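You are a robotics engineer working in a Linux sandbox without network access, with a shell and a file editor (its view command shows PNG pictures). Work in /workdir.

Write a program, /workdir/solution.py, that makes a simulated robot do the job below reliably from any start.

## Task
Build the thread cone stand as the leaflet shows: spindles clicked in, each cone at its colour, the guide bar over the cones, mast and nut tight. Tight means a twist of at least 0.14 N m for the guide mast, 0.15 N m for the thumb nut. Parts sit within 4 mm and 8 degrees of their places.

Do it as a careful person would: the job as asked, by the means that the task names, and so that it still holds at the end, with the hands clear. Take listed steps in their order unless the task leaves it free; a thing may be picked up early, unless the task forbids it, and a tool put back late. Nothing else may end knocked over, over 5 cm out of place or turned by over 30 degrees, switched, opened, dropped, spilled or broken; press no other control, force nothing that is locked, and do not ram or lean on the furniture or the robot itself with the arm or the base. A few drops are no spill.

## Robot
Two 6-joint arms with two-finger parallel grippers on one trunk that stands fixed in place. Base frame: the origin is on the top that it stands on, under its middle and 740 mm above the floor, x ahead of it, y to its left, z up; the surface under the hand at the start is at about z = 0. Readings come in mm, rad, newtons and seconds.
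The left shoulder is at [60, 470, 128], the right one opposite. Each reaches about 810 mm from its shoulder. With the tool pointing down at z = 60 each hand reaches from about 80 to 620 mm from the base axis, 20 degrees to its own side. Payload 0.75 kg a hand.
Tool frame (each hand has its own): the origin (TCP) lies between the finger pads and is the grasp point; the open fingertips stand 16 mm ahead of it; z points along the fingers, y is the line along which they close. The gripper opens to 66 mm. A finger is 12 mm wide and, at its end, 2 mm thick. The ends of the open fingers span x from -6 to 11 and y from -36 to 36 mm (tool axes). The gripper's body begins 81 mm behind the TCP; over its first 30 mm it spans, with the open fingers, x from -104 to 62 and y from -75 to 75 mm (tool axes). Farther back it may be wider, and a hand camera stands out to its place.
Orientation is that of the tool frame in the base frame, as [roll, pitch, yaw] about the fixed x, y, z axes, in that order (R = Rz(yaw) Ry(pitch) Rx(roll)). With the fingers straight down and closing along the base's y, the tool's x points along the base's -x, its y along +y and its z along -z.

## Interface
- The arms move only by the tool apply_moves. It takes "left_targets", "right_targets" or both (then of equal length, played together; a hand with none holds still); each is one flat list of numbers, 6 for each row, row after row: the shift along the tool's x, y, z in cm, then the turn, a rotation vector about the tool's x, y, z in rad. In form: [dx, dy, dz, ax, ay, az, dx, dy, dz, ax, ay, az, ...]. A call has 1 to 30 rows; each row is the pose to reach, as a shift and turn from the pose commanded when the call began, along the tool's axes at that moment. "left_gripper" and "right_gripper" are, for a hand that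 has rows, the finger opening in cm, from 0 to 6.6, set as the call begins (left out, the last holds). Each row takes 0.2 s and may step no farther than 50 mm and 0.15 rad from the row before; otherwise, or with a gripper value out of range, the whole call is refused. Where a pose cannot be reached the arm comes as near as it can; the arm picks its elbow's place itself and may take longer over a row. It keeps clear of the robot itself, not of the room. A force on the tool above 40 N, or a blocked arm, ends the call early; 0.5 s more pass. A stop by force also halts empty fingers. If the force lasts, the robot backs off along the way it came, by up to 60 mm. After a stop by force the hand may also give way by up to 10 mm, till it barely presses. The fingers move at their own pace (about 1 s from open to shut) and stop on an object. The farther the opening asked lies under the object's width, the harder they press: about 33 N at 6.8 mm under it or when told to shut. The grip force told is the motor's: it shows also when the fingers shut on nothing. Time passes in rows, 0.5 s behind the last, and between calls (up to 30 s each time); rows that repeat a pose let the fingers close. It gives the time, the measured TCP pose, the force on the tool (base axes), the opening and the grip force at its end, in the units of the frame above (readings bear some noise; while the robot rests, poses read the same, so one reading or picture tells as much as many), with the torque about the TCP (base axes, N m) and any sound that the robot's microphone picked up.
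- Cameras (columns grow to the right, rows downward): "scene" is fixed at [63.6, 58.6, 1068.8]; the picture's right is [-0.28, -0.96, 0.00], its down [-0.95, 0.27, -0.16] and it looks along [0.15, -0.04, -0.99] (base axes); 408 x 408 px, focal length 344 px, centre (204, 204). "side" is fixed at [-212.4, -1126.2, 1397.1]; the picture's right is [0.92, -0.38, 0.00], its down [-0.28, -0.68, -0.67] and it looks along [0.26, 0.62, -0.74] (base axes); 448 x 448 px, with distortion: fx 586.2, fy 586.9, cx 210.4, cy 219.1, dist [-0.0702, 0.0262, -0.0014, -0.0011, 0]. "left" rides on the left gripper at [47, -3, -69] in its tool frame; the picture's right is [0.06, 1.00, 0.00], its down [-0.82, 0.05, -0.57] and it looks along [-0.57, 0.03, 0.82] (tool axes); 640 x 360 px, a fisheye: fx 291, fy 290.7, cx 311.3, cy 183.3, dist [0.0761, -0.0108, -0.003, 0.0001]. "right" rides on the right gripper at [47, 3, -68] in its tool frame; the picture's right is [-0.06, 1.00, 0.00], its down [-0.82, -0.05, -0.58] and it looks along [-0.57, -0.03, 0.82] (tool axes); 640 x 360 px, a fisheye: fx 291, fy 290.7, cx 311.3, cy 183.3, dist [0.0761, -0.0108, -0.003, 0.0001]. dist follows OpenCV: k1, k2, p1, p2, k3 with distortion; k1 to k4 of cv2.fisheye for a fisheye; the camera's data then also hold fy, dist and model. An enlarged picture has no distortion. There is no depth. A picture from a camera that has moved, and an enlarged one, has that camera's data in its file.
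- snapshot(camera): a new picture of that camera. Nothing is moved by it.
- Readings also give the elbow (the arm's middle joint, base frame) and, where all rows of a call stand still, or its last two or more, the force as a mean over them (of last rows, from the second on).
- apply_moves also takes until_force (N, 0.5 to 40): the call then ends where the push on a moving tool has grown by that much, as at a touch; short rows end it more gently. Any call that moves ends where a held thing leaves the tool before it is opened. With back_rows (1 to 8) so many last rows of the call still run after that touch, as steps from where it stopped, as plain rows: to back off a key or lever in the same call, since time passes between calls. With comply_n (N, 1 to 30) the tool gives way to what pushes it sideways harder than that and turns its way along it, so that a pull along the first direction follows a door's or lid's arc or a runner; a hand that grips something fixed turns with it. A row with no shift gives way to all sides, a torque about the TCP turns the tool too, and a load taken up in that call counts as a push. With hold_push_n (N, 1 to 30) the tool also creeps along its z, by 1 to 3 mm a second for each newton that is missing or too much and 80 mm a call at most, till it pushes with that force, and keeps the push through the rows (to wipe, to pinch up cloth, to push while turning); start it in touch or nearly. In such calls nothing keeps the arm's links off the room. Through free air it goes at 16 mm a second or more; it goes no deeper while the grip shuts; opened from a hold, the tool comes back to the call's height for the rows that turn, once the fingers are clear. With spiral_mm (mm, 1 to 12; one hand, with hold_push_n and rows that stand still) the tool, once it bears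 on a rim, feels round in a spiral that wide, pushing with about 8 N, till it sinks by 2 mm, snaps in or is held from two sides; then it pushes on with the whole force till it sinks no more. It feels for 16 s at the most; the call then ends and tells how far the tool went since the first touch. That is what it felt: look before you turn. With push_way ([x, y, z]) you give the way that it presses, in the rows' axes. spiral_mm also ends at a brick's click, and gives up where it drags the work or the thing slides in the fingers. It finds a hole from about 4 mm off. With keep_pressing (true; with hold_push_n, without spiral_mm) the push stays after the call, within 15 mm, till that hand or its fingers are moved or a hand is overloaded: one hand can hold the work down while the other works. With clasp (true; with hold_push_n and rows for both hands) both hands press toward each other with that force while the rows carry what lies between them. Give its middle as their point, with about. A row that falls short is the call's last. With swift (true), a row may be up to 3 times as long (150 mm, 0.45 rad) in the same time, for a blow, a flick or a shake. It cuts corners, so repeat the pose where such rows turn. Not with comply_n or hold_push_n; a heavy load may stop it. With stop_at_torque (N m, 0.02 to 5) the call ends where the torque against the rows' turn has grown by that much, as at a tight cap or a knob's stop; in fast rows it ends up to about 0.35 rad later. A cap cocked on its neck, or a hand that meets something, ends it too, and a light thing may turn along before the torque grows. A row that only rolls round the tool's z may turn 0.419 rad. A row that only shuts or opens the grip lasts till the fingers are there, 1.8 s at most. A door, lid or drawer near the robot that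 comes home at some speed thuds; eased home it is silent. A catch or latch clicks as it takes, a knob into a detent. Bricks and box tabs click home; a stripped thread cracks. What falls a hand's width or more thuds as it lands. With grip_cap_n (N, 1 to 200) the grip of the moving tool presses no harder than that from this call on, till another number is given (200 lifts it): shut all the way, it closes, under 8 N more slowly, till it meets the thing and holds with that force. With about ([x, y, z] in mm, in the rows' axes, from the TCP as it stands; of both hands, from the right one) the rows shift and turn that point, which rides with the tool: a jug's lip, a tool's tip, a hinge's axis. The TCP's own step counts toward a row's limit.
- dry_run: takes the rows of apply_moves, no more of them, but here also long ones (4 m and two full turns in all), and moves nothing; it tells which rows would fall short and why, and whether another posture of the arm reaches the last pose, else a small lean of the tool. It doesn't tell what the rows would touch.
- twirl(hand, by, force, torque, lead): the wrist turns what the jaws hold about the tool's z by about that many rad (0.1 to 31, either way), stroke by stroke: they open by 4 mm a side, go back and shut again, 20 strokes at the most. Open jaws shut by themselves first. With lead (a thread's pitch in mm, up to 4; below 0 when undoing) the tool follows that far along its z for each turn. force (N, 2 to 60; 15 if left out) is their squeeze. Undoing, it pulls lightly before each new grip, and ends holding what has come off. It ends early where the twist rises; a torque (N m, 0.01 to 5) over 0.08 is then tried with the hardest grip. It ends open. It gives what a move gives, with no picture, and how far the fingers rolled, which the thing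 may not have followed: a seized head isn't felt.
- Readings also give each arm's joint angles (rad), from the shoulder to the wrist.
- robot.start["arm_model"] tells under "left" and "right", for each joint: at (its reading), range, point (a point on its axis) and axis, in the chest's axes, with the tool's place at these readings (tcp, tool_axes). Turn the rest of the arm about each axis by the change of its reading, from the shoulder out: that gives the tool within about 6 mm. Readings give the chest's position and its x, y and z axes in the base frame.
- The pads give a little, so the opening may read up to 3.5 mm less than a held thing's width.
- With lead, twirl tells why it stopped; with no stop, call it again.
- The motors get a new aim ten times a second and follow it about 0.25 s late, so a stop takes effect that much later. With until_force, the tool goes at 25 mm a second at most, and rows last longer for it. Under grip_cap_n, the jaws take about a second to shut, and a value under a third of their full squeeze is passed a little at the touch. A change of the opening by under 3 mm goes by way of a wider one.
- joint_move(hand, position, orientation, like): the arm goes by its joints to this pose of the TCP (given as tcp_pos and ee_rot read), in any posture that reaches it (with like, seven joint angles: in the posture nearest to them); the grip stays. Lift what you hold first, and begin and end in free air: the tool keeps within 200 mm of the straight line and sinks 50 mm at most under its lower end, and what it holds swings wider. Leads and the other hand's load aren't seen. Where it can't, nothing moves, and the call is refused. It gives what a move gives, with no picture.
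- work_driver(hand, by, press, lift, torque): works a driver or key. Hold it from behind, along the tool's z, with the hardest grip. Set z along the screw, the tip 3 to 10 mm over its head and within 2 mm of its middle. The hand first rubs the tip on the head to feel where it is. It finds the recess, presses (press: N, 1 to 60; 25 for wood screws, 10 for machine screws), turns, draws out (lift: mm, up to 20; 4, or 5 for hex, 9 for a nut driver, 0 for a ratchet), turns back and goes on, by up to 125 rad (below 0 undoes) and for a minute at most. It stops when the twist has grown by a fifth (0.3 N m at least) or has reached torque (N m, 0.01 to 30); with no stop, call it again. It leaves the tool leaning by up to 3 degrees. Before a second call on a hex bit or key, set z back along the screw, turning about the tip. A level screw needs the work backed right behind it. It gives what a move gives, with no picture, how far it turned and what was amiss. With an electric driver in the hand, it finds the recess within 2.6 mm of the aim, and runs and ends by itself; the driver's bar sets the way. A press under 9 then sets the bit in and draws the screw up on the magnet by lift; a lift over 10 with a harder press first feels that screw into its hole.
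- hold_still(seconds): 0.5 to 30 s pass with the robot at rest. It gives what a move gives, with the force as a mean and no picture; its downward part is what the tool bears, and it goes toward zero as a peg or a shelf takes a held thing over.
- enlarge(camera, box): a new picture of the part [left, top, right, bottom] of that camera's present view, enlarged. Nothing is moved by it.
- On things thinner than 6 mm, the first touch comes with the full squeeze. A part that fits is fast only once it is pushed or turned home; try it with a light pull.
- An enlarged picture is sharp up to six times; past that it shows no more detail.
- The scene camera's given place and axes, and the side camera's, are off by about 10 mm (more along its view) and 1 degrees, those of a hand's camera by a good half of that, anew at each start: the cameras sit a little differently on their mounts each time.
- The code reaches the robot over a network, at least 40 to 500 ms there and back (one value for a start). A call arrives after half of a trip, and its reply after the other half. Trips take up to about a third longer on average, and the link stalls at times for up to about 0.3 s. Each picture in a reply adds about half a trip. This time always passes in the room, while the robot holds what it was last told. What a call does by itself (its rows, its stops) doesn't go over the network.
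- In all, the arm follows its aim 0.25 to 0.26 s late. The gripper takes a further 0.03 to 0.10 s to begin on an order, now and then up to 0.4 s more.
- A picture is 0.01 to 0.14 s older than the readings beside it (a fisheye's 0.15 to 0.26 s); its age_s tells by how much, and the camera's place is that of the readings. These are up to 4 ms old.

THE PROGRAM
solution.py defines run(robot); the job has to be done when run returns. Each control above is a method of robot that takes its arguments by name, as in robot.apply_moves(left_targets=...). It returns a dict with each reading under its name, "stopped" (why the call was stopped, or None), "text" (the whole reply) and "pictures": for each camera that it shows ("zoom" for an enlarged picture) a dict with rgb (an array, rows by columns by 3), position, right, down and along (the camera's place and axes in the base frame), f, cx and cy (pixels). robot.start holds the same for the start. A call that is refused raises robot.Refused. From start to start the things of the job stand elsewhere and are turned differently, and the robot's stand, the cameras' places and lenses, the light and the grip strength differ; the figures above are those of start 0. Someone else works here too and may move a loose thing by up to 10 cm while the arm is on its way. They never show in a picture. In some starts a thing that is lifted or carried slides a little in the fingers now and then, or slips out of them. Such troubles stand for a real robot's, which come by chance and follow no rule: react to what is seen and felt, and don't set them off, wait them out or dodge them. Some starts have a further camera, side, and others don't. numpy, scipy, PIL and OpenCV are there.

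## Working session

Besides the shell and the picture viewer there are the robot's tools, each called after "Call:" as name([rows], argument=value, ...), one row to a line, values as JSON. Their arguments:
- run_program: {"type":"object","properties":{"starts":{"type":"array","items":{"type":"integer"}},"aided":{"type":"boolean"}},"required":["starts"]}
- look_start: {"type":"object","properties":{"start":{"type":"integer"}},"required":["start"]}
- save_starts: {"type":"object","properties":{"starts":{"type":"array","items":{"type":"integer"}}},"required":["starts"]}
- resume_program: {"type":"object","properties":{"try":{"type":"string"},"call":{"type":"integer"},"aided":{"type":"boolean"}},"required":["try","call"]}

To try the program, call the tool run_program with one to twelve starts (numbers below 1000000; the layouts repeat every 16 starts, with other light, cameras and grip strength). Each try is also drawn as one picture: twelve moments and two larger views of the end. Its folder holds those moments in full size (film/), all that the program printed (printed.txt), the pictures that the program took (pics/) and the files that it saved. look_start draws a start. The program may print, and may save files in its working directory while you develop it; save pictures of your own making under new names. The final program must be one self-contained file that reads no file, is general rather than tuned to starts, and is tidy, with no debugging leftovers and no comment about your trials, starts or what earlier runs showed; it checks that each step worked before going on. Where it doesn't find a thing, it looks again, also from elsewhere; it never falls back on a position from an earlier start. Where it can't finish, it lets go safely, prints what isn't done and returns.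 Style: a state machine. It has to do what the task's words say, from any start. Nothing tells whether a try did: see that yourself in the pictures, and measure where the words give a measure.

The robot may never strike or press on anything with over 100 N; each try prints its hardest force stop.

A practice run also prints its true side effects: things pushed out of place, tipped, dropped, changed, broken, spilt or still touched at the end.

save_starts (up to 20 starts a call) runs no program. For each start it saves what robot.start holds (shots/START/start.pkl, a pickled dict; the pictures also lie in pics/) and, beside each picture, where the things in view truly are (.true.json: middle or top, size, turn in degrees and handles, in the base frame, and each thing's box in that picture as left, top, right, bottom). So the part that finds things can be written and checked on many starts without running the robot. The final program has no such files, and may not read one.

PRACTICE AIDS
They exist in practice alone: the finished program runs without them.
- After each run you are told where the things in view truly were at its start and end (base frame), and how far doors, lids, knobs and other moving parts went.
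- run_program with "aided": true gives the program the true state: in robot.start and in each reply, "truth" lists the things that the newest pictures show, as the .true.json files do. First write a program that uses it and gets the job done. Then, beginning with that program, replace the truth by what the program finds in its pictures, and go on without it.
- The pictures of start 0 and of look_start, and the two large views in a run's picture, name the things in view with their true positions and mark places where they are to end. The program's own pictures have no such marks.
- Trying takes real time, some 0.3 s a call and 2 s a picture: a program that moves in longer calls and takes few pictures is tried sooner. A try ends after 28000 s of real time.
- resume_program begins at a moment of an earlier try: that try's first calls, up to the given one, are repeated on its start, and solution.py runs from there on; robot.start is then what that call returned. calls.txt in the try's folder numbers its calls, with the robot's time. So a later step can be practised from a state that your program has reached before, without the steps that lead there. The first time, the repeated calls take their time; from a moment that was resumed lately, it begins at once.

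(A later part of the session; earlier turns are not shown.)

```bash
cd /workdir; wc -l src/*; sed -n 1,420p src/i_hand.py
```

```text
    26 src/a_head.py
   194 src/b_geom.py
   372 src/c_arm.py
   223 src/d_locate.py
    50 src/e_fingers.py
   152 src/f_room.py
   311 src/g_shapes.py
   441 src/h_layout.py
   447 src/i_hand.py
   280 src/j_survey.py
   240 src/k_job.py
  2736 total


# ---------------------------------------------------------------- looking, taking, placing and screwing

class Hand(Arm):
    """An arm at work. While it has a part, hold is that part's pose in the tool's frame."""

    PARKED = np.array([0.86, -0.5, 1.92, 0.0, 1.74, 0.0])
    TOUR = [(-50, 60, 270, 0, 0, 0), (-40, 40, 180, -70, 15, 110), (-30, 30, 170, -20, 42, 120),
            (-40, 50, 170, 60, 20, 90), (-30, 60, 180, -30, 35, 180), (-10, 40, 180, -120, 35, 60)]
    LOOKOUTS = [(65, 330, 15), (85, 225, 20), (45, 230, 30), (42, 380, 10), (10, 260, 20)]
    STROKE = 2.8
    SUFFICIENT, FIRM, AMPLE = 0.2, 0.26, 0.31   # twists in N m, as read with the joints' friction

    def __init__(self, link, side, layout):
        super().__init__(link, side)
        self.layout = layout
        self.mirror = 1 if side == "left" else -1
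        self.home = self.PARKED * [self.mirror, 1, 1, 1, 1, 1]
        self.part = self.grasp = self.hold = None

    # ---- seeing

    def aimed(self, view):
        view.T = self.tool @ self.calibration.mount()
        view.hand = (self.tool, self.width)
        return view

    def look(self):
        """Takes a picture, and finds from the edges of base and mat where the hand truly is."""
        self.correction = np.eye(4)
        view = self.aimed(self.link.picture(self.side))
        information = self.layout.locate(view, self.calibration.doubt(self.q))
        if information is not None:
            self.calibration.learn(self.q, view.T, information)
            self.correction = view.T @ inverse(self.calibration.camera(self.q))
        return self.aimed(view)

    def lookouts(self):
        """Postures high over this arm's half of the table, from which the camera sees all of it."""
        shoulder, postures = self.linkage.shoulder, []
        for azimuth, out, lean in self.LOOKOUTS:
            facing = about(2, np.radians(-self.mirror * azimuth))
            postures.append(self.posture(pose(facing @ about(1, np.radians(lean)) @ DOWN, shoulder + facing @ (out, 0, 125))))
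        return postures

    def calibrate(self):
        """Looks at the base from several sides, with the fingers now open and now half shut."""
        shots = []
        for x, y, z, yaw, lean, side in self.TOUR:
            yaw, lean, side = np.radians([self.mirror * yaw, lean, self.mirror * side])
            R = about(2, side) @ about(1, lean) @ about(2, yaw - side) @ DOWN
            shifts = np.array(sorted(grid(span(40, 20) - 20, self.mirror * np.arange(0, 200, 20), [0, 40, 80]), key=length))
            stops = pose(R, self.layout.base[:3, 3] + (x, self.mirror * y, z) + shifts)
            free = np.isfinite(self.mover(66).rate(stops[:, None], 30.0))
            if free.any():
                opening = (66, 30)[len(shots) % 2]
                self.travel(stops[free.argmax()], opening)
                shots.append((self.look(), opening))
        if len(self.calibration.sightings) < 3:
            raise Trouble(f"the {self.side} camera does not find the base")
        fit_mount(self.calibration, shots)

    def zoom(self, points):
        """An enlarged picture of the points."""
        size = self.lens.size
        uv = np.clip(self.aimed(self.lens).project(points), 0, size)
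        side = np.clip(np.ptp(uv, axis=0).max() + 36, 80, size[1])
        low = np.clip((uv.max(0) + uv.min(0) - side) / 2, 0, size - side)
        return self.aimed(self.link.picture(self.side, [*low, *(low + side)]))

    def covers(self, but):
        held = [(self.part.shape, self.held)] if self.part not in (None, but) else []
        return self.layout.solids(but, self.part) + held

    def examine(self, part, T, spread, points=None):
        """The part's pose from an enlarged picture, or None if it does not show near T."""
        view = self.zoom(carry(T, part.shape.hull if points is None else points))
        view.covers = self.covers(part)
        for widening in (1, 3):
            found, score = fit_shape(part.shape, T, spread * widening, view)
            if score > 0.4:
                return found
        return None

    def way_up(self, part):
        """The part's pose or, if that suits a close picture better, the same overturned."""
        view, other = self.zoom(carry(part.T, part.shape.hull)), part.shape.overturned(part.T)
        view.covers = self.covers(part)
        other = fit_shape(part.shape, other, part.shape.wobble(other, 2.0), view)[0]
        return max((part.T, other), key=lambda T: likeness(part.shape, T, view, 0.4))

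    def viewpoints(self, part):
        """Yields None if the hand is near the part, then free poses from which it shows well, from two sides."""
        middle, covers = carry(part.T, part.shape.middle), self.covers(part)
        if length(self.tool[:3, 3] - middle) < part.shape.height + 80:
            yield None
        tools = np.array([backed(pose(about(2, yaw) @ DOWN @ about(1, -lean), middle), part.shape.height / 2 + distance)
                          for yaw, lean, distance in grid(np.arange(12) * np.pi / 6, (0.0, 0.5), (50, 100))])
        costs, points, chosen = self.mover(66).rate(tools[:, None], 15.0), carry(part.T, part.shape.body), []
        for k in np.nonzero(np.isfinite(costs))[0]:
            self.lens.T, self.lens.hand, self.lens.covers = tools[k] @ self.calibration.mount(), (tools[k], 66), covers
            costs[k] += 60 * self.lens.hidden(points).mean() + 0.1 * length(self.lens.eye - middle)
        for k in np.argsort(costs)[:np.isfinite(costs).sum()]:
            if len(chosen) < 2 and all(length(difference(tools[k], other)[3:]) > 0.8 for other in chosen):
                chosen.append(tools[k])
                yield tools[k]

    def observe(self, part, guesses, spread, wanted=lambda T: True):
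        """The pose of a part that is near one of the guesses, or None.
        Unless it shows as wanted from here, it is also looked at from elsewhere."""
        seen = None
        for T in self.viewpoints(part):
            if T is not None:
                self.travel(T, 66)
            view = self.look()
            view.covers = self.covers(part)
            guess = max(guesses, key=lambda T: Sighting(part.shape, T, view).likeness(T[None], 1.5)[0])
            found = self.examine(part, guess, spread)
            if found is not None and wanted(found):
                return found
            seen = seen if found is None else found
        return seen

    @property
    def held(self):
        return self.tool @ self.hold

    @property
    def holds_something(self):
        return self.part is not None and self.width > 2.0

    def check_hold(self, slide=1.0):
        """Measures how the part sits in the fingers."""
        if not self.holds_something:
            raise Trouble(f"the {self.part} has slipped out of the fingers")
        x, y, z = self.tool[:3, :3].T
        spread = freedom(self.held, carry(self.tool, self.grasp.pad), [slide * x, 0.4 * y, slide * z],
                         [0.008 * x, 0.008 * z, slide * y / self.part.shape.reach])
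        found = self.examine(self.part, self.held, spread)
        if found is None:
            raise Trouble(f"the {self.part} does not show in the fingers")
        self.hold = inverse(self.tool) @ found

    # ---- moving

    def mover(self, opening=0.0):
        load = placed(self.hold, self.part.shape.balls()) if self.part else None
        return Mover(self, self.layout.blocks(self.part), max(opening, self.width), load)

    def travel(self, T, opening=None):
        self.correction = np.eye(4)
        self.go(self.posture(T), opening)

    def go(self, q, opening=None):
        if not self.command_known:
            self.renew_command()
        self.mover(opening or 0.0).go(q, opening)

    def withdraw(self):
        """From the start, with nothing seen yet: up and in, then round to the side."""
        self.renew_command()
        mover = Mover(self, [], 66)
        high = mover.raised(self.q, max(290 - self.tool[2, 3], 0), 60)
        corners = [self.q, high, np.r_[high[0], self.home[1:]], self.home]
        self.follow(np.concatenate([mover.between(a, b, 35) for a, b in zip(corners, corners[1:])]))

    def park(self):
        if np.abs(self.q - self.home).max() > 0.1:
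            self.correction = np.eye(4)
            self.go(self.home)

    def settle(self, T, point, tolerance=0.8):
        """Steers a point of the tool to where it lies at the pose T, sideways more closely than in height."""
        for _ in range(4):
            miss = carry(T, point) - carry(self.tool, point)
            if miss[2] < -2.5:
                self.sink(point, -miss[2])
            elif miss[2] > 2.5:
                self.glide(T, 4)
            elif length(miss[:2]) > tolerance:
                self.steer(point, miss[:2])

    def reach_in(self, T, pad, tolerance=0.8):
        """The last stretch to a grasp."""
        if self.mover().clearance(self.line(T, 6)).min() < -0.5:
            raise Trouble("something is in the way of the fingers")
        self.glide(backed(T, 12.0), 11)
        self.glide(T, 5)
        self.settle(T, pad, tolerance)
        if length(carry(T, pad) - carry(self.tool, pad)) > 6:
            raise Trouble("the fingers do not get to their place")

    def ease_to(self, T):
        """Glides to a pose nearby, unless the way there is tighter than where the hand is."""
        mover, path = self.mover(), self.line(T, 6)
        if self.linkage.slack(path).min() > 0 and mover.clearance(path).min() > min(mover.clearance(self.q) - 2, 5):
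            self.glide(T, 6, free=False)

    def release(self, opening):
        """Opens the fingers and draws them back, as far as the arm reaches."""
        self.fingers(opening)
        self.part = None
        path = self.line(backed(self.tool, BACK_OFF), 9)
        self.follow(path[np.minimum.accumulate(self.linkage.slack(path)) > 0])

    def back_off(self):
        """Gets clear of whatever the fingers may touch."""
        self.part = None
        if self.width < 60:
            self.fingers(self.width + 16)
        if self.tool[2, 3] < 260:
            self.ease_to(backed(self.tool, BACK_OFF))

    # ---- taking and placing

    def pick(self, transfer):
        part, grasp = transfer.part, transfer.grasp
        self.travel(backed(part.T @ transfer.grip, BACK_OFF), grasp.opening)
        self.look()
        expected, part.T = part.T, self.examine(part, part.T, part.shape.wobble(part.T, part.doubt))
        if part.T is None:
            self.layout.misled.append((part.kind, expected))
            raise Trouble(f"the {part} is not where it was")
        if part.failures and 180 in part.kind.fallen:
            part.T = self.way_up(part)
        part.doubt = 1.5
        if part.shape.apart(part.T, expected) > 12:
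            raise Trouble(f"the {part} has shifted")
        self.reach_in(part.T @ transfer.grip, grasp.pad)
        self.shut(part, grasp)
        planned = inverse(transfer.grip)
        self.hold = nudged(planned, difference(inverse(self.tool) @ part.T, planned) * [1, 0, 1, 0, 1, 0])
        self.part, self.grasp = part, grasp
        self.glide(shifted(self.tool, self.layout.lift(part) * UP), 5, free=False)
        self.check_hold(1.5)

    def shut(self, part, grasp):
        self.fingers(0)
        if abs(self.width - grasp.width + 2.2) > 4.5 or self.width < 2:
            self.layout.misled.append((part.kind, part.T))
            raise Trouble(f"the fingers did not close on the {part}")

    def shove(self, first, last):
        """Pushes something along with the shut fingers, from one pose of the tool to another."""
        self.travel(backed(first, BACK_OFF), 0)
        self.look()
        self.reach_in(first, TIP_CORNERS.mean(0), 1.5)
        self.glide(last, 5, free=False)
        self.glide(shifted(last, 5 * unit((first - last)[:3, 3])), 5, free=False)
        self.ease_to(backed(self.tool, BACK_OFF))

    def regain(self):
        """After a mishap: lifts the held part clear, and finds how it now sits in the fingers."""
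        if self.mover().clearance(self.q) < 20:
            self.ease_to(shifted(self.tool, 25 * UP))
        self.look()
        self.check_hold(3.0)

    def tools_for(self, goal, rises):
        """The poses of the tool that put the held part at the goal, and their costs."""
        tools = goal @ self.part.shape.turns @ inverse(self.hold)
        runs = np.stack([tools, backed(tools, BACK_OFF)] + [shifted(tools, rise * UP) for rise in rises], 1)
        return tools, Mover(self, self.layout.blocks(self.part), self.grasp.opening).rate(runs, -0.5)

    def tool_for(self, goal, rises, wind=0.0):
        """The best of those poses; wind favours a wound-back wrist."""
        tools, costs = self.tools_for(goal, rises)
        if not np.isfinite(costs.min()):
            raise Trouble(f"the {self.part} cannot be placed as it is held")
        return tools[(costs + wind * self.posture(tools)[:, 5]).argmin()]

    def peek(self, tool, point):
        """A pose near the given one from which the held part does not hide the point."""
        marks = point + np.r_[3.5 * ring(6), [-6 * UP]]
        mover = self.mover()
        for shift in sorted(grid(span(36, 9), span(36, 9), [0, 12]), key=length):
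            T = shifted(tool, shift)
            camera = T @ self.calibration.mount()
            local = inverse(T @ self.hold)
            hidden = self.part.shape.hides(carry(local, camera[:3, 3]), carry(local, marks), 1.0)
            hidden |= fingers_hide(T, self.width, camera[:3, 3], marks)
            if not hidden.any() and self.lens.inside(self.lens.project(marks, camera), 10).all():
                if np.isfinite(mover.rate(np.array([[T, tool]]), 8.0)[0]):
                    return T
        return tool

    def find_mouth(self, seat):
        """Where the part's foot is to meet the stand; the top of a spindle or of the mast is measured."""
        mouth, guide = self.layout.seat_pose(seat, seat.kind.entry), self.layout.guide(seat)
        if guide:
            height = guide.shape.height
            spread = freedom(guide.T, guide.T[:3, 3], turns=np.eye(3)[:2] * 0.8 / height)
            found = self.examine(guide, guide.T, spread, grid(span(8, 8), span(8, 8), [height - 16, height + 4]))
            if found is not None:
                mouth[:2, 3] = carry(found, height * UP)[:2]
        return mouth

    def feed(self, mouth, kind):
        """Centres the part's foot over the mouth and lowers it in, wiggling if it catches. False if it stays out."""
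        foot = self.hold[:3, 3]
        for _ in range(7):
            miss, arc = (mouth - self.held)[:3, 3], self.levers(foot)[:, 1]
            aside = miss[:2] - miss[2] * arc[:2] / arc[2]
            if miss[2] > -1.2:
                self.glide(shifted(self.tool, np.r_[aside, miss[2] + 6]), 4)
            elif length(aside) > kind.play / 4:
                self.steer(foot, aside)
            else:
                break
        if length(aside) > 2.5 * kind.play:
            return False
        self.sink(foot, max((self.held - mouth)[2, 3], 0) + min(kind.depth, 3) + 1.5)
        met = self.held[:3, 3]
        for nudge in np.r_[np.zeros((1, 3)), 1.5 * ring(6)]:
            sunk = (mouth - self.held)[2, 3]
            if sunk > kind.depth or (nudge.any() and sunk < 2):
                break
            if nudge.any():
                self.steer(foot, (met + nudge - self.held[:3, 3])[:2])
            self.sink(foot, 5.5)
        return (mouth - self.held)[2, 3] > kind.depth

    def turn_at(self, T):
        """The held part's turn about the z of T, as far as that turn does not matter."""
        yaw = yaw_of(inverse(T) @ self.held)
        return np.pi * round(yaw / np.pi) if isinstance(self.part.shape, Slab) else yaw

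    def lower(self, goal):
        """Slides the held part straight down to the goal's level and on till it rests."""
        start, drop = self.tool, (self.held - goal)[2, 3] - 2
        for stage in np.linspace(0, drop, int(drop / 22) + 2)[1:] if drop > 3 else ():
            self.glide(shifted(start, -stage * UP), 5, free=False)
            if (start - self.tool)[2, 3] < stage - 6:
                break
        stuck = False
        for _ in range(6):
            pressed, stuck = stuck, self.sink(self.hold[:3, 3], 6.0 if stuck else 3.5) < 1.5
            if stuck and (pressed or (self.held - goal)[2, 3] < 2.5):
                break

    def enter(self, seat):
        """Brings the held part into its seat's mouth."""
        layout, kind = self.layout, seat.kind
        hover = shifted(self.tool_for(layout.seat_pose(seat), kind.rises, 4.0 * (kind.name == "nut")), kind.rises[-1] * UP)
        if kind.guide:
            hover = self.peek(hover, layout.seat_pose(seat, kind.entry)[:3, 3])
        self.travel(hover)
        for aside in np.r_[np.zeros((2, 3)), 1.5 * ring(5)]:
            self.look()
            self.check_hold()
            mouth = shifted(self.find_mouth(seat), aside)
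            over = mouth @ pose(about(2, self.turn_at(mouth))) @ inverse(self.hold)
            self.glide(shifted(over, 14 * UP))
            self.glide(shifted(over, 5 * UP), 4)
            if self.feed(mouth, kind):
                return
            self.glide(shifted(self.tool, 10 * UP), 5, free=False)
            self.glide(hover)
        raise Trouble(f"the {self.part} does not go onto its seat")

    def set_down(self, goal):
        """Puts the held part on the mat at the goal."""
        self.travel(shifted(self.tool_for(goal, [30]), 30 * UP))
        self.look()
        self.check_hold()
        T = goal @ pose(about(2, self.turn_at(goal))) @ inverse(self.hold)
        self.glide(shifted(T, 5 * UP), 7)
        self.lower(goal)
        self.part.T, self.part.doubt = self.held, 2.0
        self.release(self.grasp.opening)

    def lay_down(self):
        """Lowers whatever is held till it touches, and lets go of it."""
        pad = self.grasp.pad
        while carry(self.tool, pad)[2] > self.layout.level(self.tool[:3, 3]) + 14 and self.holds_something:
            before = self.tool[2, 3]
            self.glide(shifted(self.tool, -7 * UP), 4, free=False)
            if before - self.tool[2, 3] < 3.5 and self.sink(pad, 5.0) < 1.5:
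                break
        self.part.T = None
        self.back_off()

    # ---- screwing

    def twist(self):
        return -float(self.read("ft_torque") @ self.tool[:3, 2])

    def stroke(self):
        """One clockwise stroke with what the fingers hold. Where the twist rises it goes on in small
        steps, till that is ample or the fingers slip. Gives the highest twist that lasted, or 0."""
        while not self.spin(self.STROKE, 0.22, stop_at_torque=0.1):
            twists, peak = [], 0.0
            while len(twists) < 12 and self.command[5] < self.STROKE + 0.15 and peak < self.AMPLE:
                self.spin(self.command[5] + 0.05)
                twists.append(self.twist())
                if len(twists) > 2:
                    peak = max(peak, np.mean(twists[-3:]))
                if len(twists) > 3 and peak < 0.1:
                    break
            if peak > 0.13 or self.command[5] > self.STROKE - 0.2:
                return peak if self.command[5] < self.STROKE + 0.15 or peak > self.AMPLE else 0.0
        return 0.0

    def screw(self, part, T):
        """Gives the part one stroke from the tool's pose T, and tells the twist that it bore."""
        grasp = part.kind.turning
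        self.travel(backed(T, 35), grasp.opening)
        self.look()
        self.reach_in(T, grasp.pad, 1.0)
        self.relax()
        self.shut(part, grasp)
        twist = self.stroke()
        self.release(grasp.opening)
        return twist

    def fork(self, bar, goal):
        """The best run of tool poses that turns the bar about the mast to the goal, and its cost."""
        grasp = Grasp(BAR, 9, 0, 0, pad=ON_AXIS)
        forks = np.array([pose(p=(0, y, 0)) @ turn_ @ grasp.T for y in (-84, 84, -60, 60) for turn_ in BAR.turns])
```

```bash
cd /workdir; sed -n 74,190p runs/044_start121/calls.txt | awk '{printf "%s:%s:%s  ", $1,$2,substr($4,1,4)} END{print ""}'; echo; ls runs/044_start121/pics | head -60 | tr '\n' ' '; sed -n 1,372p src/c_arm.py
```

```text
74:182.2:appl  75:189.1:appl  76:194.7:appl  77:194.8:snap  78:196.4:appl  79:198.0:appl  80:198.7:appl  81:200.3:appl  82:206.6:appl  83:208.0:appl  84:210.0:appl  85:210.0:snap  86:210.3:enla  87:217.3:appl  88:223.9:appl  89:226.4:appl  90:226.5:snap  91:227.8:appl  92:229.2:appl  93:229.9:appl  94:230.7:appl  95:231.5:appl  96:233.0:appl  97:239.4:appl  98:240.8:appl  99:242.7:appl  100:242.8:snap  101:243.1:enla  102:250.2:appl  103:256.8:appl  104:259.7:appl  105:259.8:snap  106:261.4:appl  107:262.7:appl  108:263.6:appl  109:265.1:appl  110:271.1:appl  111:272.5:appl  112:274.4:appl  113:274.5:snap  114:274.8:enla  115:282.0:appl  116:288.6:appl  117:291.5:appl  118:291.6:snap  119:293.1:appl  120:294.5:appl  121:295.2:appl  122:296.0:appl  123:297.0:appl  124:298.5:appl  125:304.5:appl  126:305.9:appl  127:307.6:appl  128:307.7:snap  129:308.0:enla  130:315.0:appl  131:321.6:appl  132:324.5:appl  133:324.6:snap  134:326.2:appl  135:327.6:appl  136:328.5:appl  137:329.3:appl  138:330.1:appl  139:331.6:appl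  140:335.8:appl  141:336.7:appl  142:337.7:appl  143:338.6:appl  144:339.6:appl  145:340.6:appl  146:341.5:appl  147:342.5:appl  148:343.5:appl  149:344.4:appl  150:345.4:appl  151:346.4:appl  152:347.4:appl  153:348.9:appl  154:350.7:appl  155:350.7:snap  156:351.0:enla  157:355.6:join  158:361.9:appl  159:362.0:snap  160:362.2:enla  161:363.8:appl  162:365.2:appl  163:366.0:appl  164:366.8:appl  165:368.0:appl  166:369.4:appl  167:370.9:appl  168:373.1:appl  169:373.2:enla  170:380.3:appl  171:382.7:appl  172:382.8:snap  173:383.1:enla  174:384.2:appl  175:385.6:appl  176:386.3:appl  177:387.1:appl  178:387.9:appl  179:388.6:appl  180:389.4:appl  181:390.1:appl  182:390.9:appl  183:392.5:appl  184:393.9:appl  185:394.9:appl  186:396.2:appl  187:397.6:appl  188:399.5:appl  189:399.6:snap  190:399.9:enla  

000_left.json 000_left.png 000_right.json 000_right.png 000_scene.json 000_scene.png 000_side.json 000_side.png 008_scene.json 008_scene.png 009_zoom.json 009_zoom.png 010_zoom.json 010_zoom.png 011_zoom.json 011_zoom.png 012_zoom.json 012_zoom.png 013_zoom.json 013_zoom.png 014_zoom.json 014_zoom.png 015_zoom.json 015_zoom.png 016_zoom.json 016_zoom.png 017_zoom.json 017_zoom.png 018_side.json 018_side.png 020_zoom.json 020_zoom.png 021_zoom.json 021_zoom.png 022_zoom.json 022_zoom.png 023_zoom.json 023_zoom.png 026_left.json 026_left.png 028_left.json 028_left.png 031_left.json 031_left.png 033_left.json 033_left.png 036_left.json 036_left.png 039_left.json 039_left.png 045_right.json 045_right.png 047_right.json 047_right.png 050_right.json 050_right.png 052_right.json 052_right.png 055_right.json 055_right.png 

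# ---------------------------------------------------------------- arms

class Trouble(Exception):
    """A step did not work out; the state machine looks again and decides anew."""


class Linkage:
    """Nominal kinematics of one arm. Angles: base, shoulder, elbow, roll, pitch, spin."""

    JOINTS = [0, 1, 3, 4, 5, 6]

    def __init__(self, model, chest):
        points = np.array(model["point"], float)[self.JOINTS] + chest
        axes = np.array(model["axis"], float)[self.JOINTS]
        tcp = np.array(model["tcp"], float) + chest
        self.shoulder, elbow, wrist = points[1], points[2], points[4]
        self.upper, self.fore, self.hand = length(elbow - self.shoulder), length(wrist - elbow), length(tcp - wrist)
        self.sign = np.ones(6)
        self.sign[[0, 3, 5]] = np.sign([axes[0, 2], axes[3] @ (wrist - elbow), axes[5] @ (tcp - wrist)])
        q = np.array(model["at"])[self.JOINTS] * self.sign
        outward = (elbow - self.shoulder) @ about(2, q[0])
        self.crank = np.arctan2(outward[0], outward[2]) - q[1]
        self.limits = np.sort(np.array(model["range"], float)[self.JOINTS] * self.sign[:, None], axis=1)
        self.start = pose(nearest_rotation(np.array(model["tool_axes"], float).T), tcp)

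    def forward(self, q):
        """The tool's pose, the elbow and the wrist."""
        base = about(2, q[..., 0])
        elbow = self.shoulder + (base @ about(1, q[..., 1] + self.crank))[..., 2] * self.upper
        fore = base @ about(1, q[..., 1] + q[..., 2])
        wrist = elbow + fore[..., 2] * self.fore
        R = fore @ about(2, q[..., 3]) @ about(1, q[..., 4]) @ about(2, q[..., 5])
        return pose(R, wrist + R[..., 2] * self.hand), elbow, wrist

    def backward(self, T):
        w = T[..., :3, 3] - T[..., :3, 2] * self.hand - self.shoulder
        out = np.hypot(w[..., 0], w[..., 1])
        cosine = (out ** 2 + w[..., 2] ** 2 - self.upper ** 2 - self.fore ** 2) / (2 * self.upper * self.fore)
        bend = np.arccos(np.clip(cosine, -1, 1))
        lift = np.arctan2(out, w[..., 2]) - np.arctan2(self.fore * np.sin(bend), self.upper + self.fore * np.cos(bend))
        base = np.arctan2(w[..., 1], w[..., 0])
        M = np.swapaxes(about(2, base) @ about(1, lift + bend), -1, -2) @ T[..., :3, :3]
        return np.stack([base, lift - self.crank, bend + self.crank, np.arctan2(M[..., 1, 2], M[..., 0, 2]),
                         np.arccos(np.clip(M[..., 2, 2], -1, 1)), np.arctan2(M[..., 2, 1], -M[..., 2, 0])], -1)

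    def jacobian(self, q):
        """How the tool shifts and turns (rows) with each joint (columns)."""
        moved = self.forward(q + 1e-5 * np.eye(6))[0]
        return difference(moved, self.forward(q)[0]).T / 1e-5

    def weight(self, q):
        """Rough torques of the arm's own weight on each joint, in N m."""
        T, elbow, wrist = self.forward(q)
        base = about(2, q[..., 0])
        fore = unit(wrist - elbow)
        pitch = (base @ about(1, q[..., 1] + q[..., 2]) @ about(2, q[..., 3]))[..., 1]
        masses = [(0.8, (self.shoulder + elbow) / 2), (0.7, (elbow + wrist) / 2), (0.75, carry(T, [-15, 0, -105]))]
        joints = [(base[..., 1], self.shoulder, 0), (base[..., 1], elbow, 1), (fore, wrist, 2), (pitch, wrist, 2)]
        torques = np.zeros(q.shape)
        for k, (axis, origin, first) in enumerate(joints):
            for mass, middle in masses[first:]:
                torques[..., k + 1] += (np.cross(middle - origin, -0.00981 * mass * UP) * axis).sum(-1)
        return torques

    def slack(self, q):
        """How far (rad) a posture stays from the joints' limits and from the singular postures."""
        room = np.minimum(q - self.limits[:, 0], self.limits[:, 1] - q).min(-1)
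        return np.minimum(room, np.minimum(q[..., 2] - self.crank - 0.12, q[..., 4] - 0.12))


class Calibration:
    """Where tool and camera truly are for given readings, learnt from located pictures.

    Parameters: joint offsets (6), sag under weight (4), shift and tilt of the arm's foot (5),
    shift and turn of the camera on its mount (6).
    """

    SPREAD = np.r_[[0.04, 0.03, 0.03, 0.05, 0.05, 0.06], [0.002, 0.004, 0.008, 0.008],
                   [25, 25, 8, 0.004, 0.004], [8, 6, 8, 0.012, 0.012, 0.012]]
    USUAL = np.r_[np.zeros(6), [0, -0.002, -0.005, -0.004], np.zeros(11)]
    SCATTER = np.r_[[0.25] * 3, [0.0007] * 3]

    def __init__(self, linkage, camera):
        self.linkage = linkage
        self.told_mount = inverse(linkage.start) @ camera
        self.theta = self.USUAL.copy()
        self.cov = np.diag(self.SPREAD ** 2)
        self.sightings = []
        self.mount_sighting = None

    def foot(self, theta):
        shoulder = pose(p=self.linkage.shoulder)
        return nudged(shoulder, np.r_[theta[10:15], 0]) @ inverse(shoulder)

    def bias(self, q, theta):
        return theta[:6] + np.r_[0, theta[6:10], 0] * self.linkage.weight(q)

    def tool(self, q, theta=None):
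        theta = self.theta if theta is None else theta
        return self.foot(theta) @ self.linkage.forward(q + self.bias(q, theta))[0]

    def mount(self, theta=None):
        return nudged(self.told_mount, (self.theta if theta is None else theta)[15:])

    def camera(self, q, theta=None):
        return self.tool(q, theta) @ self.mount(theta)

    def posture(self, T):
        """The readings at which the tool truly has the pose T."""
        q = self.linkage.backward(inverse(self.foot(self.theta)) @ T)
        return q - self.bias(q - self.theta[:6], self.theta)

    def doubt(self, q):
        """Covariance of the camera's predicted pose."""
        here = self.camera(q)
        J = np.array([difference(self.camera(q, self.theta + step), here) for step in np.diag(self.SPREAD) * 1e-3])
        J = J.T / (self.SPREAD * 1e-3)
        return J @ self.cov @ J.T + np.diag((2 * self.SCATTER) ** 2)

    @staticmethod
    def root(information, scatter):
        capped = information - information @ np.linalg.solve(information + np.diag(scatter ** -2.0), information)
        values, vectors = np.linalg.eigh((capped + capped.T) / 2)
        return (vectors * np.sqrt(np.maximum(values, 0))).T

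    def learn_mount(self, mount, information):
        self.mount_sighting = (mount, self.root(information, np.r_[[0.15] * 3, [0.002] * 3]))
        self.refit()

    def learn(self, q, camera, information):
        """Takes in a located picture; it replaces an older one from nearly the same posture."""
        self.sightings = [s for s in self.sightings if np.abs(s[0] - q).max() > 0.08]
        self.sightings.append((q, camera, self.root(information, self.SCATTER)))
        self.refit()

    def refit(self):
        def misfits(theta):
            rows = []
            if self.sightings:
                q, cameras, roots = (np.array(column) for column in zip(*self.sightings))
                rows.append((roots @ difference(self.camera(q, theta), cameras)[..., None])[..., 0])
            if self.mount_sighting:
                mount, root = self.mount_sighting
                rows.append([root @ difference(self.mount(theta), mount)])
            return np.concatenate(rows)

        for repeat in range(4):
            r = misfits(self.theta)
            J = np.stack([misfits(self.theta + step) - r for step in np.diag(self.SPREAD) * 1e-4], -1) / 1e-4
            trust = 1 / np.sqrt(1 + (r ** 2).sum(1) / 20) if repeat else np.ones(len(r))
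            J, r = (J * trust[:, None, None]).reshape(-1, len(self.theta)), (r * trust[:, None]).ravel()
            H = J.T @ J + np.eye(len(self.theta))
            self.theta = self.theta - np.linalg.solve(H, J.T @ r + (self.theta - self.USUAL) / self.SPREAD) * self.SPREAD
        self.cov = np.linalg.inv(H) * np.outer(self.SPREAD, self.SPREAD)


class Link:
    """The connection to the robot; it keeps the newest readings."""

    def __init__(self, robot):
        self.robot = robot
        self.readings = robot.start
        self.heard = []

    def call(self, control, **arguments):
        try:
            reply = getattr(self.robot, control)(**arguments)
        except self.robot.Refused as refusal:
            raise Trouble(f"{control} was refused: {refusal}") from refusal
        if "time_s" in reply:
            self.readings = reply
            self.heard += re.findall(r"\w+", str(reply.get("heard") or ""))
        return reply

    def picture(self, camera, box=None):
        if box is None:
            return View(self.call("snapshot", camera=camera)["pictures"][camera])
        return View(self.call("enlarge", camera=camera, box=[int(round(edge)) for edge in box])["pictures"]["zoom"])


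class Arm:
    """One arm: moves to true poses, making up for the joints' lag behind their commands."""

    READING_NOISE = np.r_[[0.12] * 3, [0.0009] * 3, [0.0005] * 6]

    def __init__(self, link, side):
        start = link.robot.start
        self.link, self.side = link, side
        self.linkage = Linkage(start["arm_model"][side], np.array(start["chest position"], float))
        self.lens = View(start["pictures"][side])
        self.calibration = Calibration(self.linkage, self.lens.told)
        self.correction = np.eye(4)
        self.learnt_lag = np.zeros((2, 6))
        self.newest = (None, None)
        self.trail, self.barred = [], []
        self.forget_command()

    def read(self, name):
        return np.array(self.link.readings[f"{self.side}_{name}"], float)

    @property
    def q(self):
        """The posture: the joints' coarse readings, refined by the tool's."""
        if self.newest[0] is not self.link.readings:
            q = self.read("joint angles")[Linkage.JOINTS] * self.linkage.sign
            told = pose(Rotation.from_euler("xyz", self.read("ee_rot")).as_matrix(), self.read("tcp_pos"))
            misfit = np.r_[difference(told, self.linkage.forward(q)[0]), np.zeros(6)] / self.READING_NOISE
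            J = np.r_[self.linkage.jacobian(q), np.eye(6)] / self.READING_NOISE[:, None]
            self.newest = (self.link.readings, q + np.linalg.lstsq(J, misfit, rcond=None)[0])
        return self.newest[1].copy()

    @property
    def width(self):
        return float(self.read("width"))

    @property
    def tool(self):
        return self.tool_at(self.q)

    def tool_at(self, q):
        return self.correction @ self.calibration.tool(q)

    def posture(self, T):
        return self.calibration.posture(inverse(self.correction) @ T)

    def lag(self, q):
        """Command minus reading, for each joint when it moves backward (row 0) and forward (row 1)."""
        load = self.linkage.weight(q)
        back = np.array([-3.5, -13.0 - 5.7 * load[1], -11.0, -4.0, -5.0, -6.0])
        forth = np.array([3.5, 3.0 - 1.2 * load[1], 2.0, 4.0, 7.0, 6.0])
        return np.array([back, forth]) / 1000 + self.learnt_lag

    def own_room(self, q):
        """About how far the hand stays from where the robot keeps it off the arm's own foot."""
        x, y, _ = self.linkage.shoulder
        room = gaps([post(x, y, 84, 60), post(x, y, 40, 130)], placed(self.linkage.forward(q)[0], WIDE_HAND))
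        return room - sum(20 * np.maximum(1 - np.abs(q - other).max(-1) / 0.3, 0) for other in self.barred)

    def vet(self, batch, targets):
        """Rows near the robot's own body are tried dry: they would fall short without a word."""
        pole = gaps([post(0, 0, 75, 1200)], placed(self.linkage.forward(batch)[0], WIDE_HAND))
        room = np.minimum(self.own_room(batch), pole)
        if room.min() < 20 and "robot's body" in self.link.call("dry_run", **targets)["text"]:
            self.barred.append(batch[room.argmin()])
            raise Trouble(f"the {self.side} arm would meet the robot's body")

    def forget_command(self):
        """After the robot has moved by its own rules, the command is only roughly known."""
        self.middle = self.lag(self.q).mean(0)
        self.command = self.q + self.middle
        self.command_known = False

    def renew_command(self):
        """Sets the command anew where the arm stands. Only for free air."""
        self.forget_command()
        T = self.linkage.forward(self.command)[0]
        self.link.call("joint_move", hand=self.side, position=T[:3, 3].tolist(),
                       orientation=Rotation.from_matrix(T[:3, :3]).as_euler("xyz").tolist(),
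                       like=np.insert(self.command * self.linkage.sign, 2, 0).tolist())
        self.command_known = True

    def send(self, commands, grip=None, rest=1, **options):
        """Plays joint commands as rows, in as many calls as that takes. False if it was stopped."""
        rows = []
        for aim in commands:
            last = rows[-1] if rows else self.command
            step = difference(self.linkage.forward(aim)[0], self.linkage.forward(last)[0])
            pieces = int(max(length(step[:3]) / 44, length(step[3:]) / (0.135 if (aim - last)[:5].any() else 0.4))) + 1
            rows += [last + (aim - last) * (i + 1) / pieces for i in range(pieces)]
        rows += [rows[-1] if rows else self.command] * rest
        for first in range(0, len(rows), 30):
            batch = np.array(rows[first:first + 30])
            steps = inverse(self.linkage.forward(self.command)[0]) @ self.linkage.forward(batch)[0]
            targets = {f"{self.side}_targets": np.c_[steps[:, :3, 3] / 10, turn_vector(steps[:, :3, :3])].ravel().tolist()}
            if (batch != self.command).any():
                self.vet(batch, targets)
            arguments = {**targets, **options}
            if grip is not None and first == 0:
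                arguments[f"{self.side}_gripper"] = float(np.clip(grip / 10, 0, 6.6))
            reply = self.link.call("apply_moves", **arguments)
            self.command = batch[-1]
            if reply["stopped"]:
                self.forget_command()
                return False
        return True

    def follow(self, path, grip=None, free=True, **options):
        """Runs through postures (as read). In free air, what is left over at the end teaches the lag."""
        at = self.q
        commands, command, heading = [], self.command, np.zeros(6, int)
        for q in path:
            moves = np.abs(q - at) > 0.0018
            heading = np.where(moves, np.sign(q - at), heading).astype(int)
            at = np.where(moves | (heading * (q - at) > 0), q, at)
            back, forth = self.lag(q)
            command = np.select([heading > 0, heading < 0], [at + forth, at + back], command)
            commands.append(command)
        self.play(commands, grip=grip, **options)
        if free and np.abs(at - self.q).max() > 0.06:
            self.forget_command()
            raise Trouble(f"the {self.side} arm did not get there")
        if free and self.command_known:
            for joint in np.nonzero(heading)[0]:
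                self.learnt_lag[int(heading[joint] > 0), joint] += 0.4 * np.clip((at - self.q)[joint], -0.01, 0.01)
            self.learnt_lag = np.clip(self.learnt_lag, -0.02, 0.02)
        lag = self.lag(self.q)
        self.middle = lag.mean(0)
        if free:
            self.middle = np.where(heading, (self.middle + self.command - self.q - heading * (lag[1] - lag[0]) / 2) / 2,
                                   self.middle)

    def line(self, T, step=12.0):
        """Postures on the straight way to the pose T."""
        way = difference(T, self.tool)
        count = int(max(length(way[:3]) / step, length(way[3:]) / 0.1)) + 1
        return self.posture(blend(self.tool, T, np.arange(1, count + 1) / count))

    def glide(self, T, step=12.0, **options):
        path = self.line(T, step)
        if self.linkage.slack(path).min() < 0 or np.abs(np.diff(np.r_[[self.q], path], axis=0)).max() > 0.6:
            raise Trouble(f"the {self.side} arm cannot reach there")
        self.follow(path, **options)

    def levers(self, point):
        """How a point, given in the tool's frame, shifts (rows) with each joint (columns)."""
        J = self.linkage.jacobian(self.q)
        return J[:3] + np.cross(J[3:].T, self.tool[:3, :3] @ point).T

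    def play(self, commands, **options):
        if not self.send(commands, **options):
            raise Trouble(f"the {self.side} arm was stopped: {self.link.readings['stopped']}")

    def steer(self, point, shift):
        """One small step that shifts a point sideways. Only base and elbow move: the other joints stick and jump."""
        q, joints = self.q, [0, 2]
        J = self.levers(point)[:2, joints]
        step = 0.8 * np.linalg.solve(J.T @ J + 40 ** 2 * np.eye(2), J.T @ shift)
        back, forth = self.lag(q)[:, joints]
        way = np.clip(step * length(J.T) / 0.5, -1, 1)
        command = self.command.copy()
        command[joints] = (q + self.middle)[joints] + step + 0.38 * way * (forth - back)
        self.play([command], rest=0)
        self.middle[joints] += 0.5 * np.clip(step - (self.q - q)[joints], -0.003, 0.003)

    def sink(self, point, distance):
        """Lowers a point by the shoulder alone and tells how far it went. What is missing presses, with 2 N a mm."""
        q, before = self.q, carry(self.tool, point)[2]
        aim = q[1] + self.lag(q)[1, 1] - distance / self.levers(point)[2, 1]
        rows = np.tile(self.command, (int(distance / 3) + 2, 1))
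        rows[:, 1] = np.linspace(self.command[1], aim, len(rows) + 1)[1:]
        self.play(rows)
        return before - carry(self.tool, point)[2]

    def relax(self):
        """Takes the push off the shoulder, so that the hand does not creep on."""
        command = self.command.copy()
        command[1] = self.q[1] + self.lag(self.q)[:, 1].mean()
        self.play([command], rest=0)

    def spin(self, angle, step=0.38, **options):
        """Turns the last joint alone to that angle. False if it was stopped."""
        command = self.command
        rows = np.tile(command, (int(abs(angle - command[5]) / step) + 1, 1))
        rows[:, 5] = np.linspace(command[5], angle, len(rows) + 1)[1:]
        done = self.send(rows, **options)
        self.command[:5] = command[:5]
        return done

    def fingers(self, opening):
        self.play([], grip=opening, rest=3)
```

```bash
cd /workdir; cat > dev/yq2.py <<'EOF'
import numpy as np
from scipy.spatial.transform import Rotation
def run(robot):
    r=robot.start
    for s in ('left','right'):
        z=Rotation.from_euler('xyz',r[s+'_ee_rot']).as_matrix()[:,2]
        print(s,r[s+'_tcp_pos'],'twist %.3f'%(-np.dot(r[s+'_ft_torque'],z)),'F',r[s+'_wrist_force'],'w',r[s+'_width'],'grip',r[s+'_finger_force'],'q',r[s+'_joint angles'])
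    print(r.get('stopped'),r.get('heard'))
    for c in ('scene','left','right'):
        for t in robot.snapshot(camera=c).get('truth',[]):
            if any(k in t['name'] for k in('mast','bar','nut','base')): print(c,{k:v for k,v in t.items() if k in('name','centre','tilt','yaw')})
EOF
cp dev/yq2.py solution.py; tail -130 runs/044_start121/calls.txt | awk '{printf "%s:%s:%s  ", $1,$2,substr($4,1,4)} END{print ""}'
```

```text
605:1033.3:appl  606:1035.3:appl  607:1035.4:snap  608:1035.6:enla  609:1035.9:snap  610:1036.8:enla  611:1044.0:appl  612:1050.6:appl  613:1052.3:appl  614:1052.4:snap  615:1054.0:appl  616:1055.4:appl  617:1056.2:appl  618:1057.7:appl  619:1063.7:appl  620:1065.1:appl  621:1067.0:appl  622:1067.1:snap  623:1067.4:enla  624:1067.7:snap  625:1068.6:enla  626:1075.9:appl  627:1082.4:appl  628:1085.2:appl  629:1085.3:snap  630:1086.9:appl  631:1088.4:appl  632:1089.2:appl  633:1089.9:appl  634:1090.7:appl  635:1092.3:appl  636:1098.2:appl  637:1099.6:appl  638:1101.6:appl  639:1101.6:snap  640:1101.9:enla  641:1102.1:snap  642:1103.1:enla  643:1110.2:appl  644:1116.9:appl  645:1119.4:appl  646:1119.5:snap  647:1121.1:appl  648:1122.4:appl  649:1123.2:appl  650:1124.8:appl  651:1130.7:appl  652:1132.1:appl  653:1134.1:appl  654:1134.2:snap  655:1134.5:enla  656:1134.7:snap  657:1135.5:enla  658:1142.8:appl  659:1149.4:appl  660:1152.2:appl  661:1152.2:snap  662:1153.8:appl  663:1155.2:appl  664:1155.9:appl  665:1156.7:appl  666:1157.5:appl  667:1158.3:appl  668:1159.8:appl  669:1165.8:appl  670:1167.3:appl  671:1169.3:appl  672:1169.4:snap  673:1169.7:enla  674:1169.9:snap  675:1170.8:enla  676:1178.0:appl  677:1184.6:appl  678:1187.3:appl  679:1187.4:snap  680:1188.8:appl  681:1190.0:appl  682:1190.7:appl  683:1191.5:appl  684:1192.3:appl  685:1193.8:appl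  686:1199.8:appl  687:1201.2:appl  688:1203.1:appl  689:1203.2:snap  690:1203.5:enla  691:1203.8:snap  692:1204.6:enla  693:1211.7:appl  694:1218.2:appl  695:1221.0:appl  696:1221.1:snap  697:1222.7:appl  698:1224.1:appl  699:1224.8:appl  700:1225.6:appl  701:1226.4:appl  702:1227.9:appl  703:1233.9:appl  704:1235.3:appl  705:1237.2:appl  706:1237.3:snap  707:1237.7:enla  708:1237.9:snap  709:1238.7:enla  710:1245.8:appl  711:1252.3:appl  712:1255.1:appl  713:1255.2:snap  714:1256.8:appl  715:1258.2:appl  716:1259.0:appl  717:1260.6:appl  718:1262.1:appl  719:1263.1:appl  720:1264.0:appl  721:1265.0:appl  722:1266.0:appl  723:1267.0:appl  724:1267.9:appl  725:1268.9:appl  726:1270.3:appl  727:1272.0:appl  728:1272.1:snap  729:1272.4:enla  730:1272.7:snap  731:1273.5:enla  732:1274.5:join  733:1281.5:appl  734:1285.6:appl  
```

Call:
resume_program(try="044_start121", call=152, aided=true)

```text
start 121: the program ran to its end; ended at 348 s after 3 calls; force stops 0; side effects: cs mast is still touched; picture: runs/045_start121/film.png
truly, at the start (base frame, mm): cone adapter middle [496.0, 189.0, 26.0], turned 44.0 degrees; cone adapter middle [229.0, -127.0, 26.0], turned -175.0 degrees; cone adapter middle [337.0, 129.0, 26.0], turned -105.0 degrees; cone adapter middle [191.0, 61.0, 22.0], turned -162.0 degrees; overlocker cone middle [270.0, -448.0, 50.0], turned -103.0 degrees; overlocker cone middle [383.0, -413.0, 50.0], turned 27.0 degrees; overlocker cone middle [173.0, -288.0, 41.0], turned -137.0 degrees; overlocker cone middle [343.0, -289.0, 50.0], turned 81.0 degrees; thread guide bar middle [455.0, -100.0, 24.0], turned -90.0 degrees; steel spindle middle [260.0, 262.0, 53.0], turned -90.0 degrees; steel spindle middle [260.0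, 217.0, 53.0], turned -90.0 degrees; steel spindle middle [260.0, 172.0, 53.0], turned -90.0 degrees; steel spindle middle [260.0, 127.0, 53.0], turned -90.0 degrees; guide mast middle [440.0, 100.0, 93.0], turned -90.0 degrees; thumb nut middle [402.0, -177.0, 17.0], turned -28.0 degrees; cone stand base middle [320.0, -90.0, 23.0], turned -90.0 degrees
truly, at the end (base frame, mm): cone adapter middle [496.0, 189.0, 26.0], turned 44.0 degrees; cone adapter middle [229.0, -127.0, 26.0], turned -175.0 degrees; cone adapter middle [337.0, 129.0, 26.0], turned -105.0 degrees; cone adapter middle [191.0, 61.0, 22.0], turned -162.0 degrees; overlocker cone middle [270.0, -448.0, 50.0], turned -103.0 degrees; overlocker cone middle [383.0, -413.0, 50.0], turned 27.0 degrees; overlocker cone middle [173.0, -288.0, 41.0], turned -137.0 degrees; overlocker cone middle [343.0, -289.0, 50.0], turned 81.0 degrees; thread guide bar middle [455.0, -100.0, 24.0], turned -90.0 degrees; steel spindle middle [260.0, 262.0, 53.0], turned -90.0 degrees; steel spindle middle [260.0, 217.0, 53.0], turned -90.0 degrees; steel spindle middle [260.0, 172.0, 53.0], turned -90.0 degrees; steel spindle middle [260.0, 127.0, 53.0], turned -90.0 degrees; guide mast middle [320.0, -91.0, 109.0], turned -90.0 degrees; thumb nut middle [402.0, -177.0, 17.0], turned -28.0 degrees; cone stand base middle [320.0, -91.0, 23.0], turned -90.0 degrees
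left [189.6, 621.8, 265.7] twist 0.030 F [-1.0, 0.2, -0.6] w 42.1 grip 0.0 q [-0.857, -0.504, 0.0, 1.922, -0.007, 1.744, 0.012]
right [322.5, -94.0, 174.5] twist 0.205 F [-2.3, -2.2, 0.7] w 23.2 grip 33.4 q [0.972, 0.379, 0.0, 1.229, -0.026, 1.573, 0.354]
None None
scene {'name': 'thread guide bar', 'centre': [455.0, -100.0, 24.0], 'yaw': -90.0, 'tilt': 0}
scene {'name': 'guide mast', 'centre': [320.0, -91.0, 109.0], 'yaw': -90.0, 'tilt': 0}
scene {'name': 'thumb nut', 'centre': [402.0, -177.0, 17.0], 'yaw': -28.0, 'tilt': 0}
scene {'name': 'cone stand base', 'centre': [320.0, -91.0, 23.0], 'yaw': -90.0, 'tilt': 0}
left {'name': 'thread guide bar', 'centre': [455.0, -100.0, 24.0], 'yaw': -90.0, 'tilt': 0}
left {'name': 'guide mast', 'centre': [320.0, -91.0, 109.0], 'yaw': -90.0, 'tilt': 0}
left {'name': 'thumb nut', 'centre': [402.0, -177.0, 17.0], 'yaw': -28.0, 'tilt': 0}
left {'name': 'cone stand base', 'centre': [320.0, -91.0, 23.0], 'yaw': -90.0, 'tilt': 0}
right {'name': 'thread guide bar', 'centre': [455.0, -100.0, 24.0], 'yaw': -90.0, 'tilt': 0}
right {'name': 'guide mast', 'centre': [320.0, -91.0, 109.0], 'yaw': -90.0, 'tilt': 0}
right {'name': 'thumb nut', 'centre': [402.0, -177.0, 17.0], 'yaw': -28.0, 'tilt': 0}
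right {'name': 'cone stand base', 'centre': [320.0, -91.0, 23.0], 'yaw': -90.0, 'tilt': 0}
```

```bash
cd /workdir; cp tmp/solution_044.py solution.py
```

```text
(no output)
```

```bash
cd /workdir; cat > dev/yq3.py <<'EOF'
import numpy as np
from scipy.spatial.transform import Rotation
def run(robot):
    s='right'
    def show(r,tag):
        z=Rotation.from_euler('xyz',r[s+'_ee_rot']).as_matrix()[:,2]
        t=[t for t in robot.snapshot(camera='scene').get('truth',[]) if 'mast' in t['name'] or 'base' in t['name']]
        print(tag,'spin %.3f'%r[s+'_joint angles'][6],'twist %.3f'%(-np.dot(r[s+'_ft_torque'],z)),'w',r[s+'_width'],[(x['yaw'],x['centre'][2]) for x in t],r.get('heard'))
    show(robot.start,'0')
    for k in range(14):
        show(robot.apply_moves(right_targets=[0,0,0,0,0,-0.05]*2),'back')
    for k in range(30):
        show(robot.apply_moves(right_targets=[0,0,0,0,0,0.05]*2),'on')
EOF
cp dev/yq3.py solution.py
```

```text
(no output)
```

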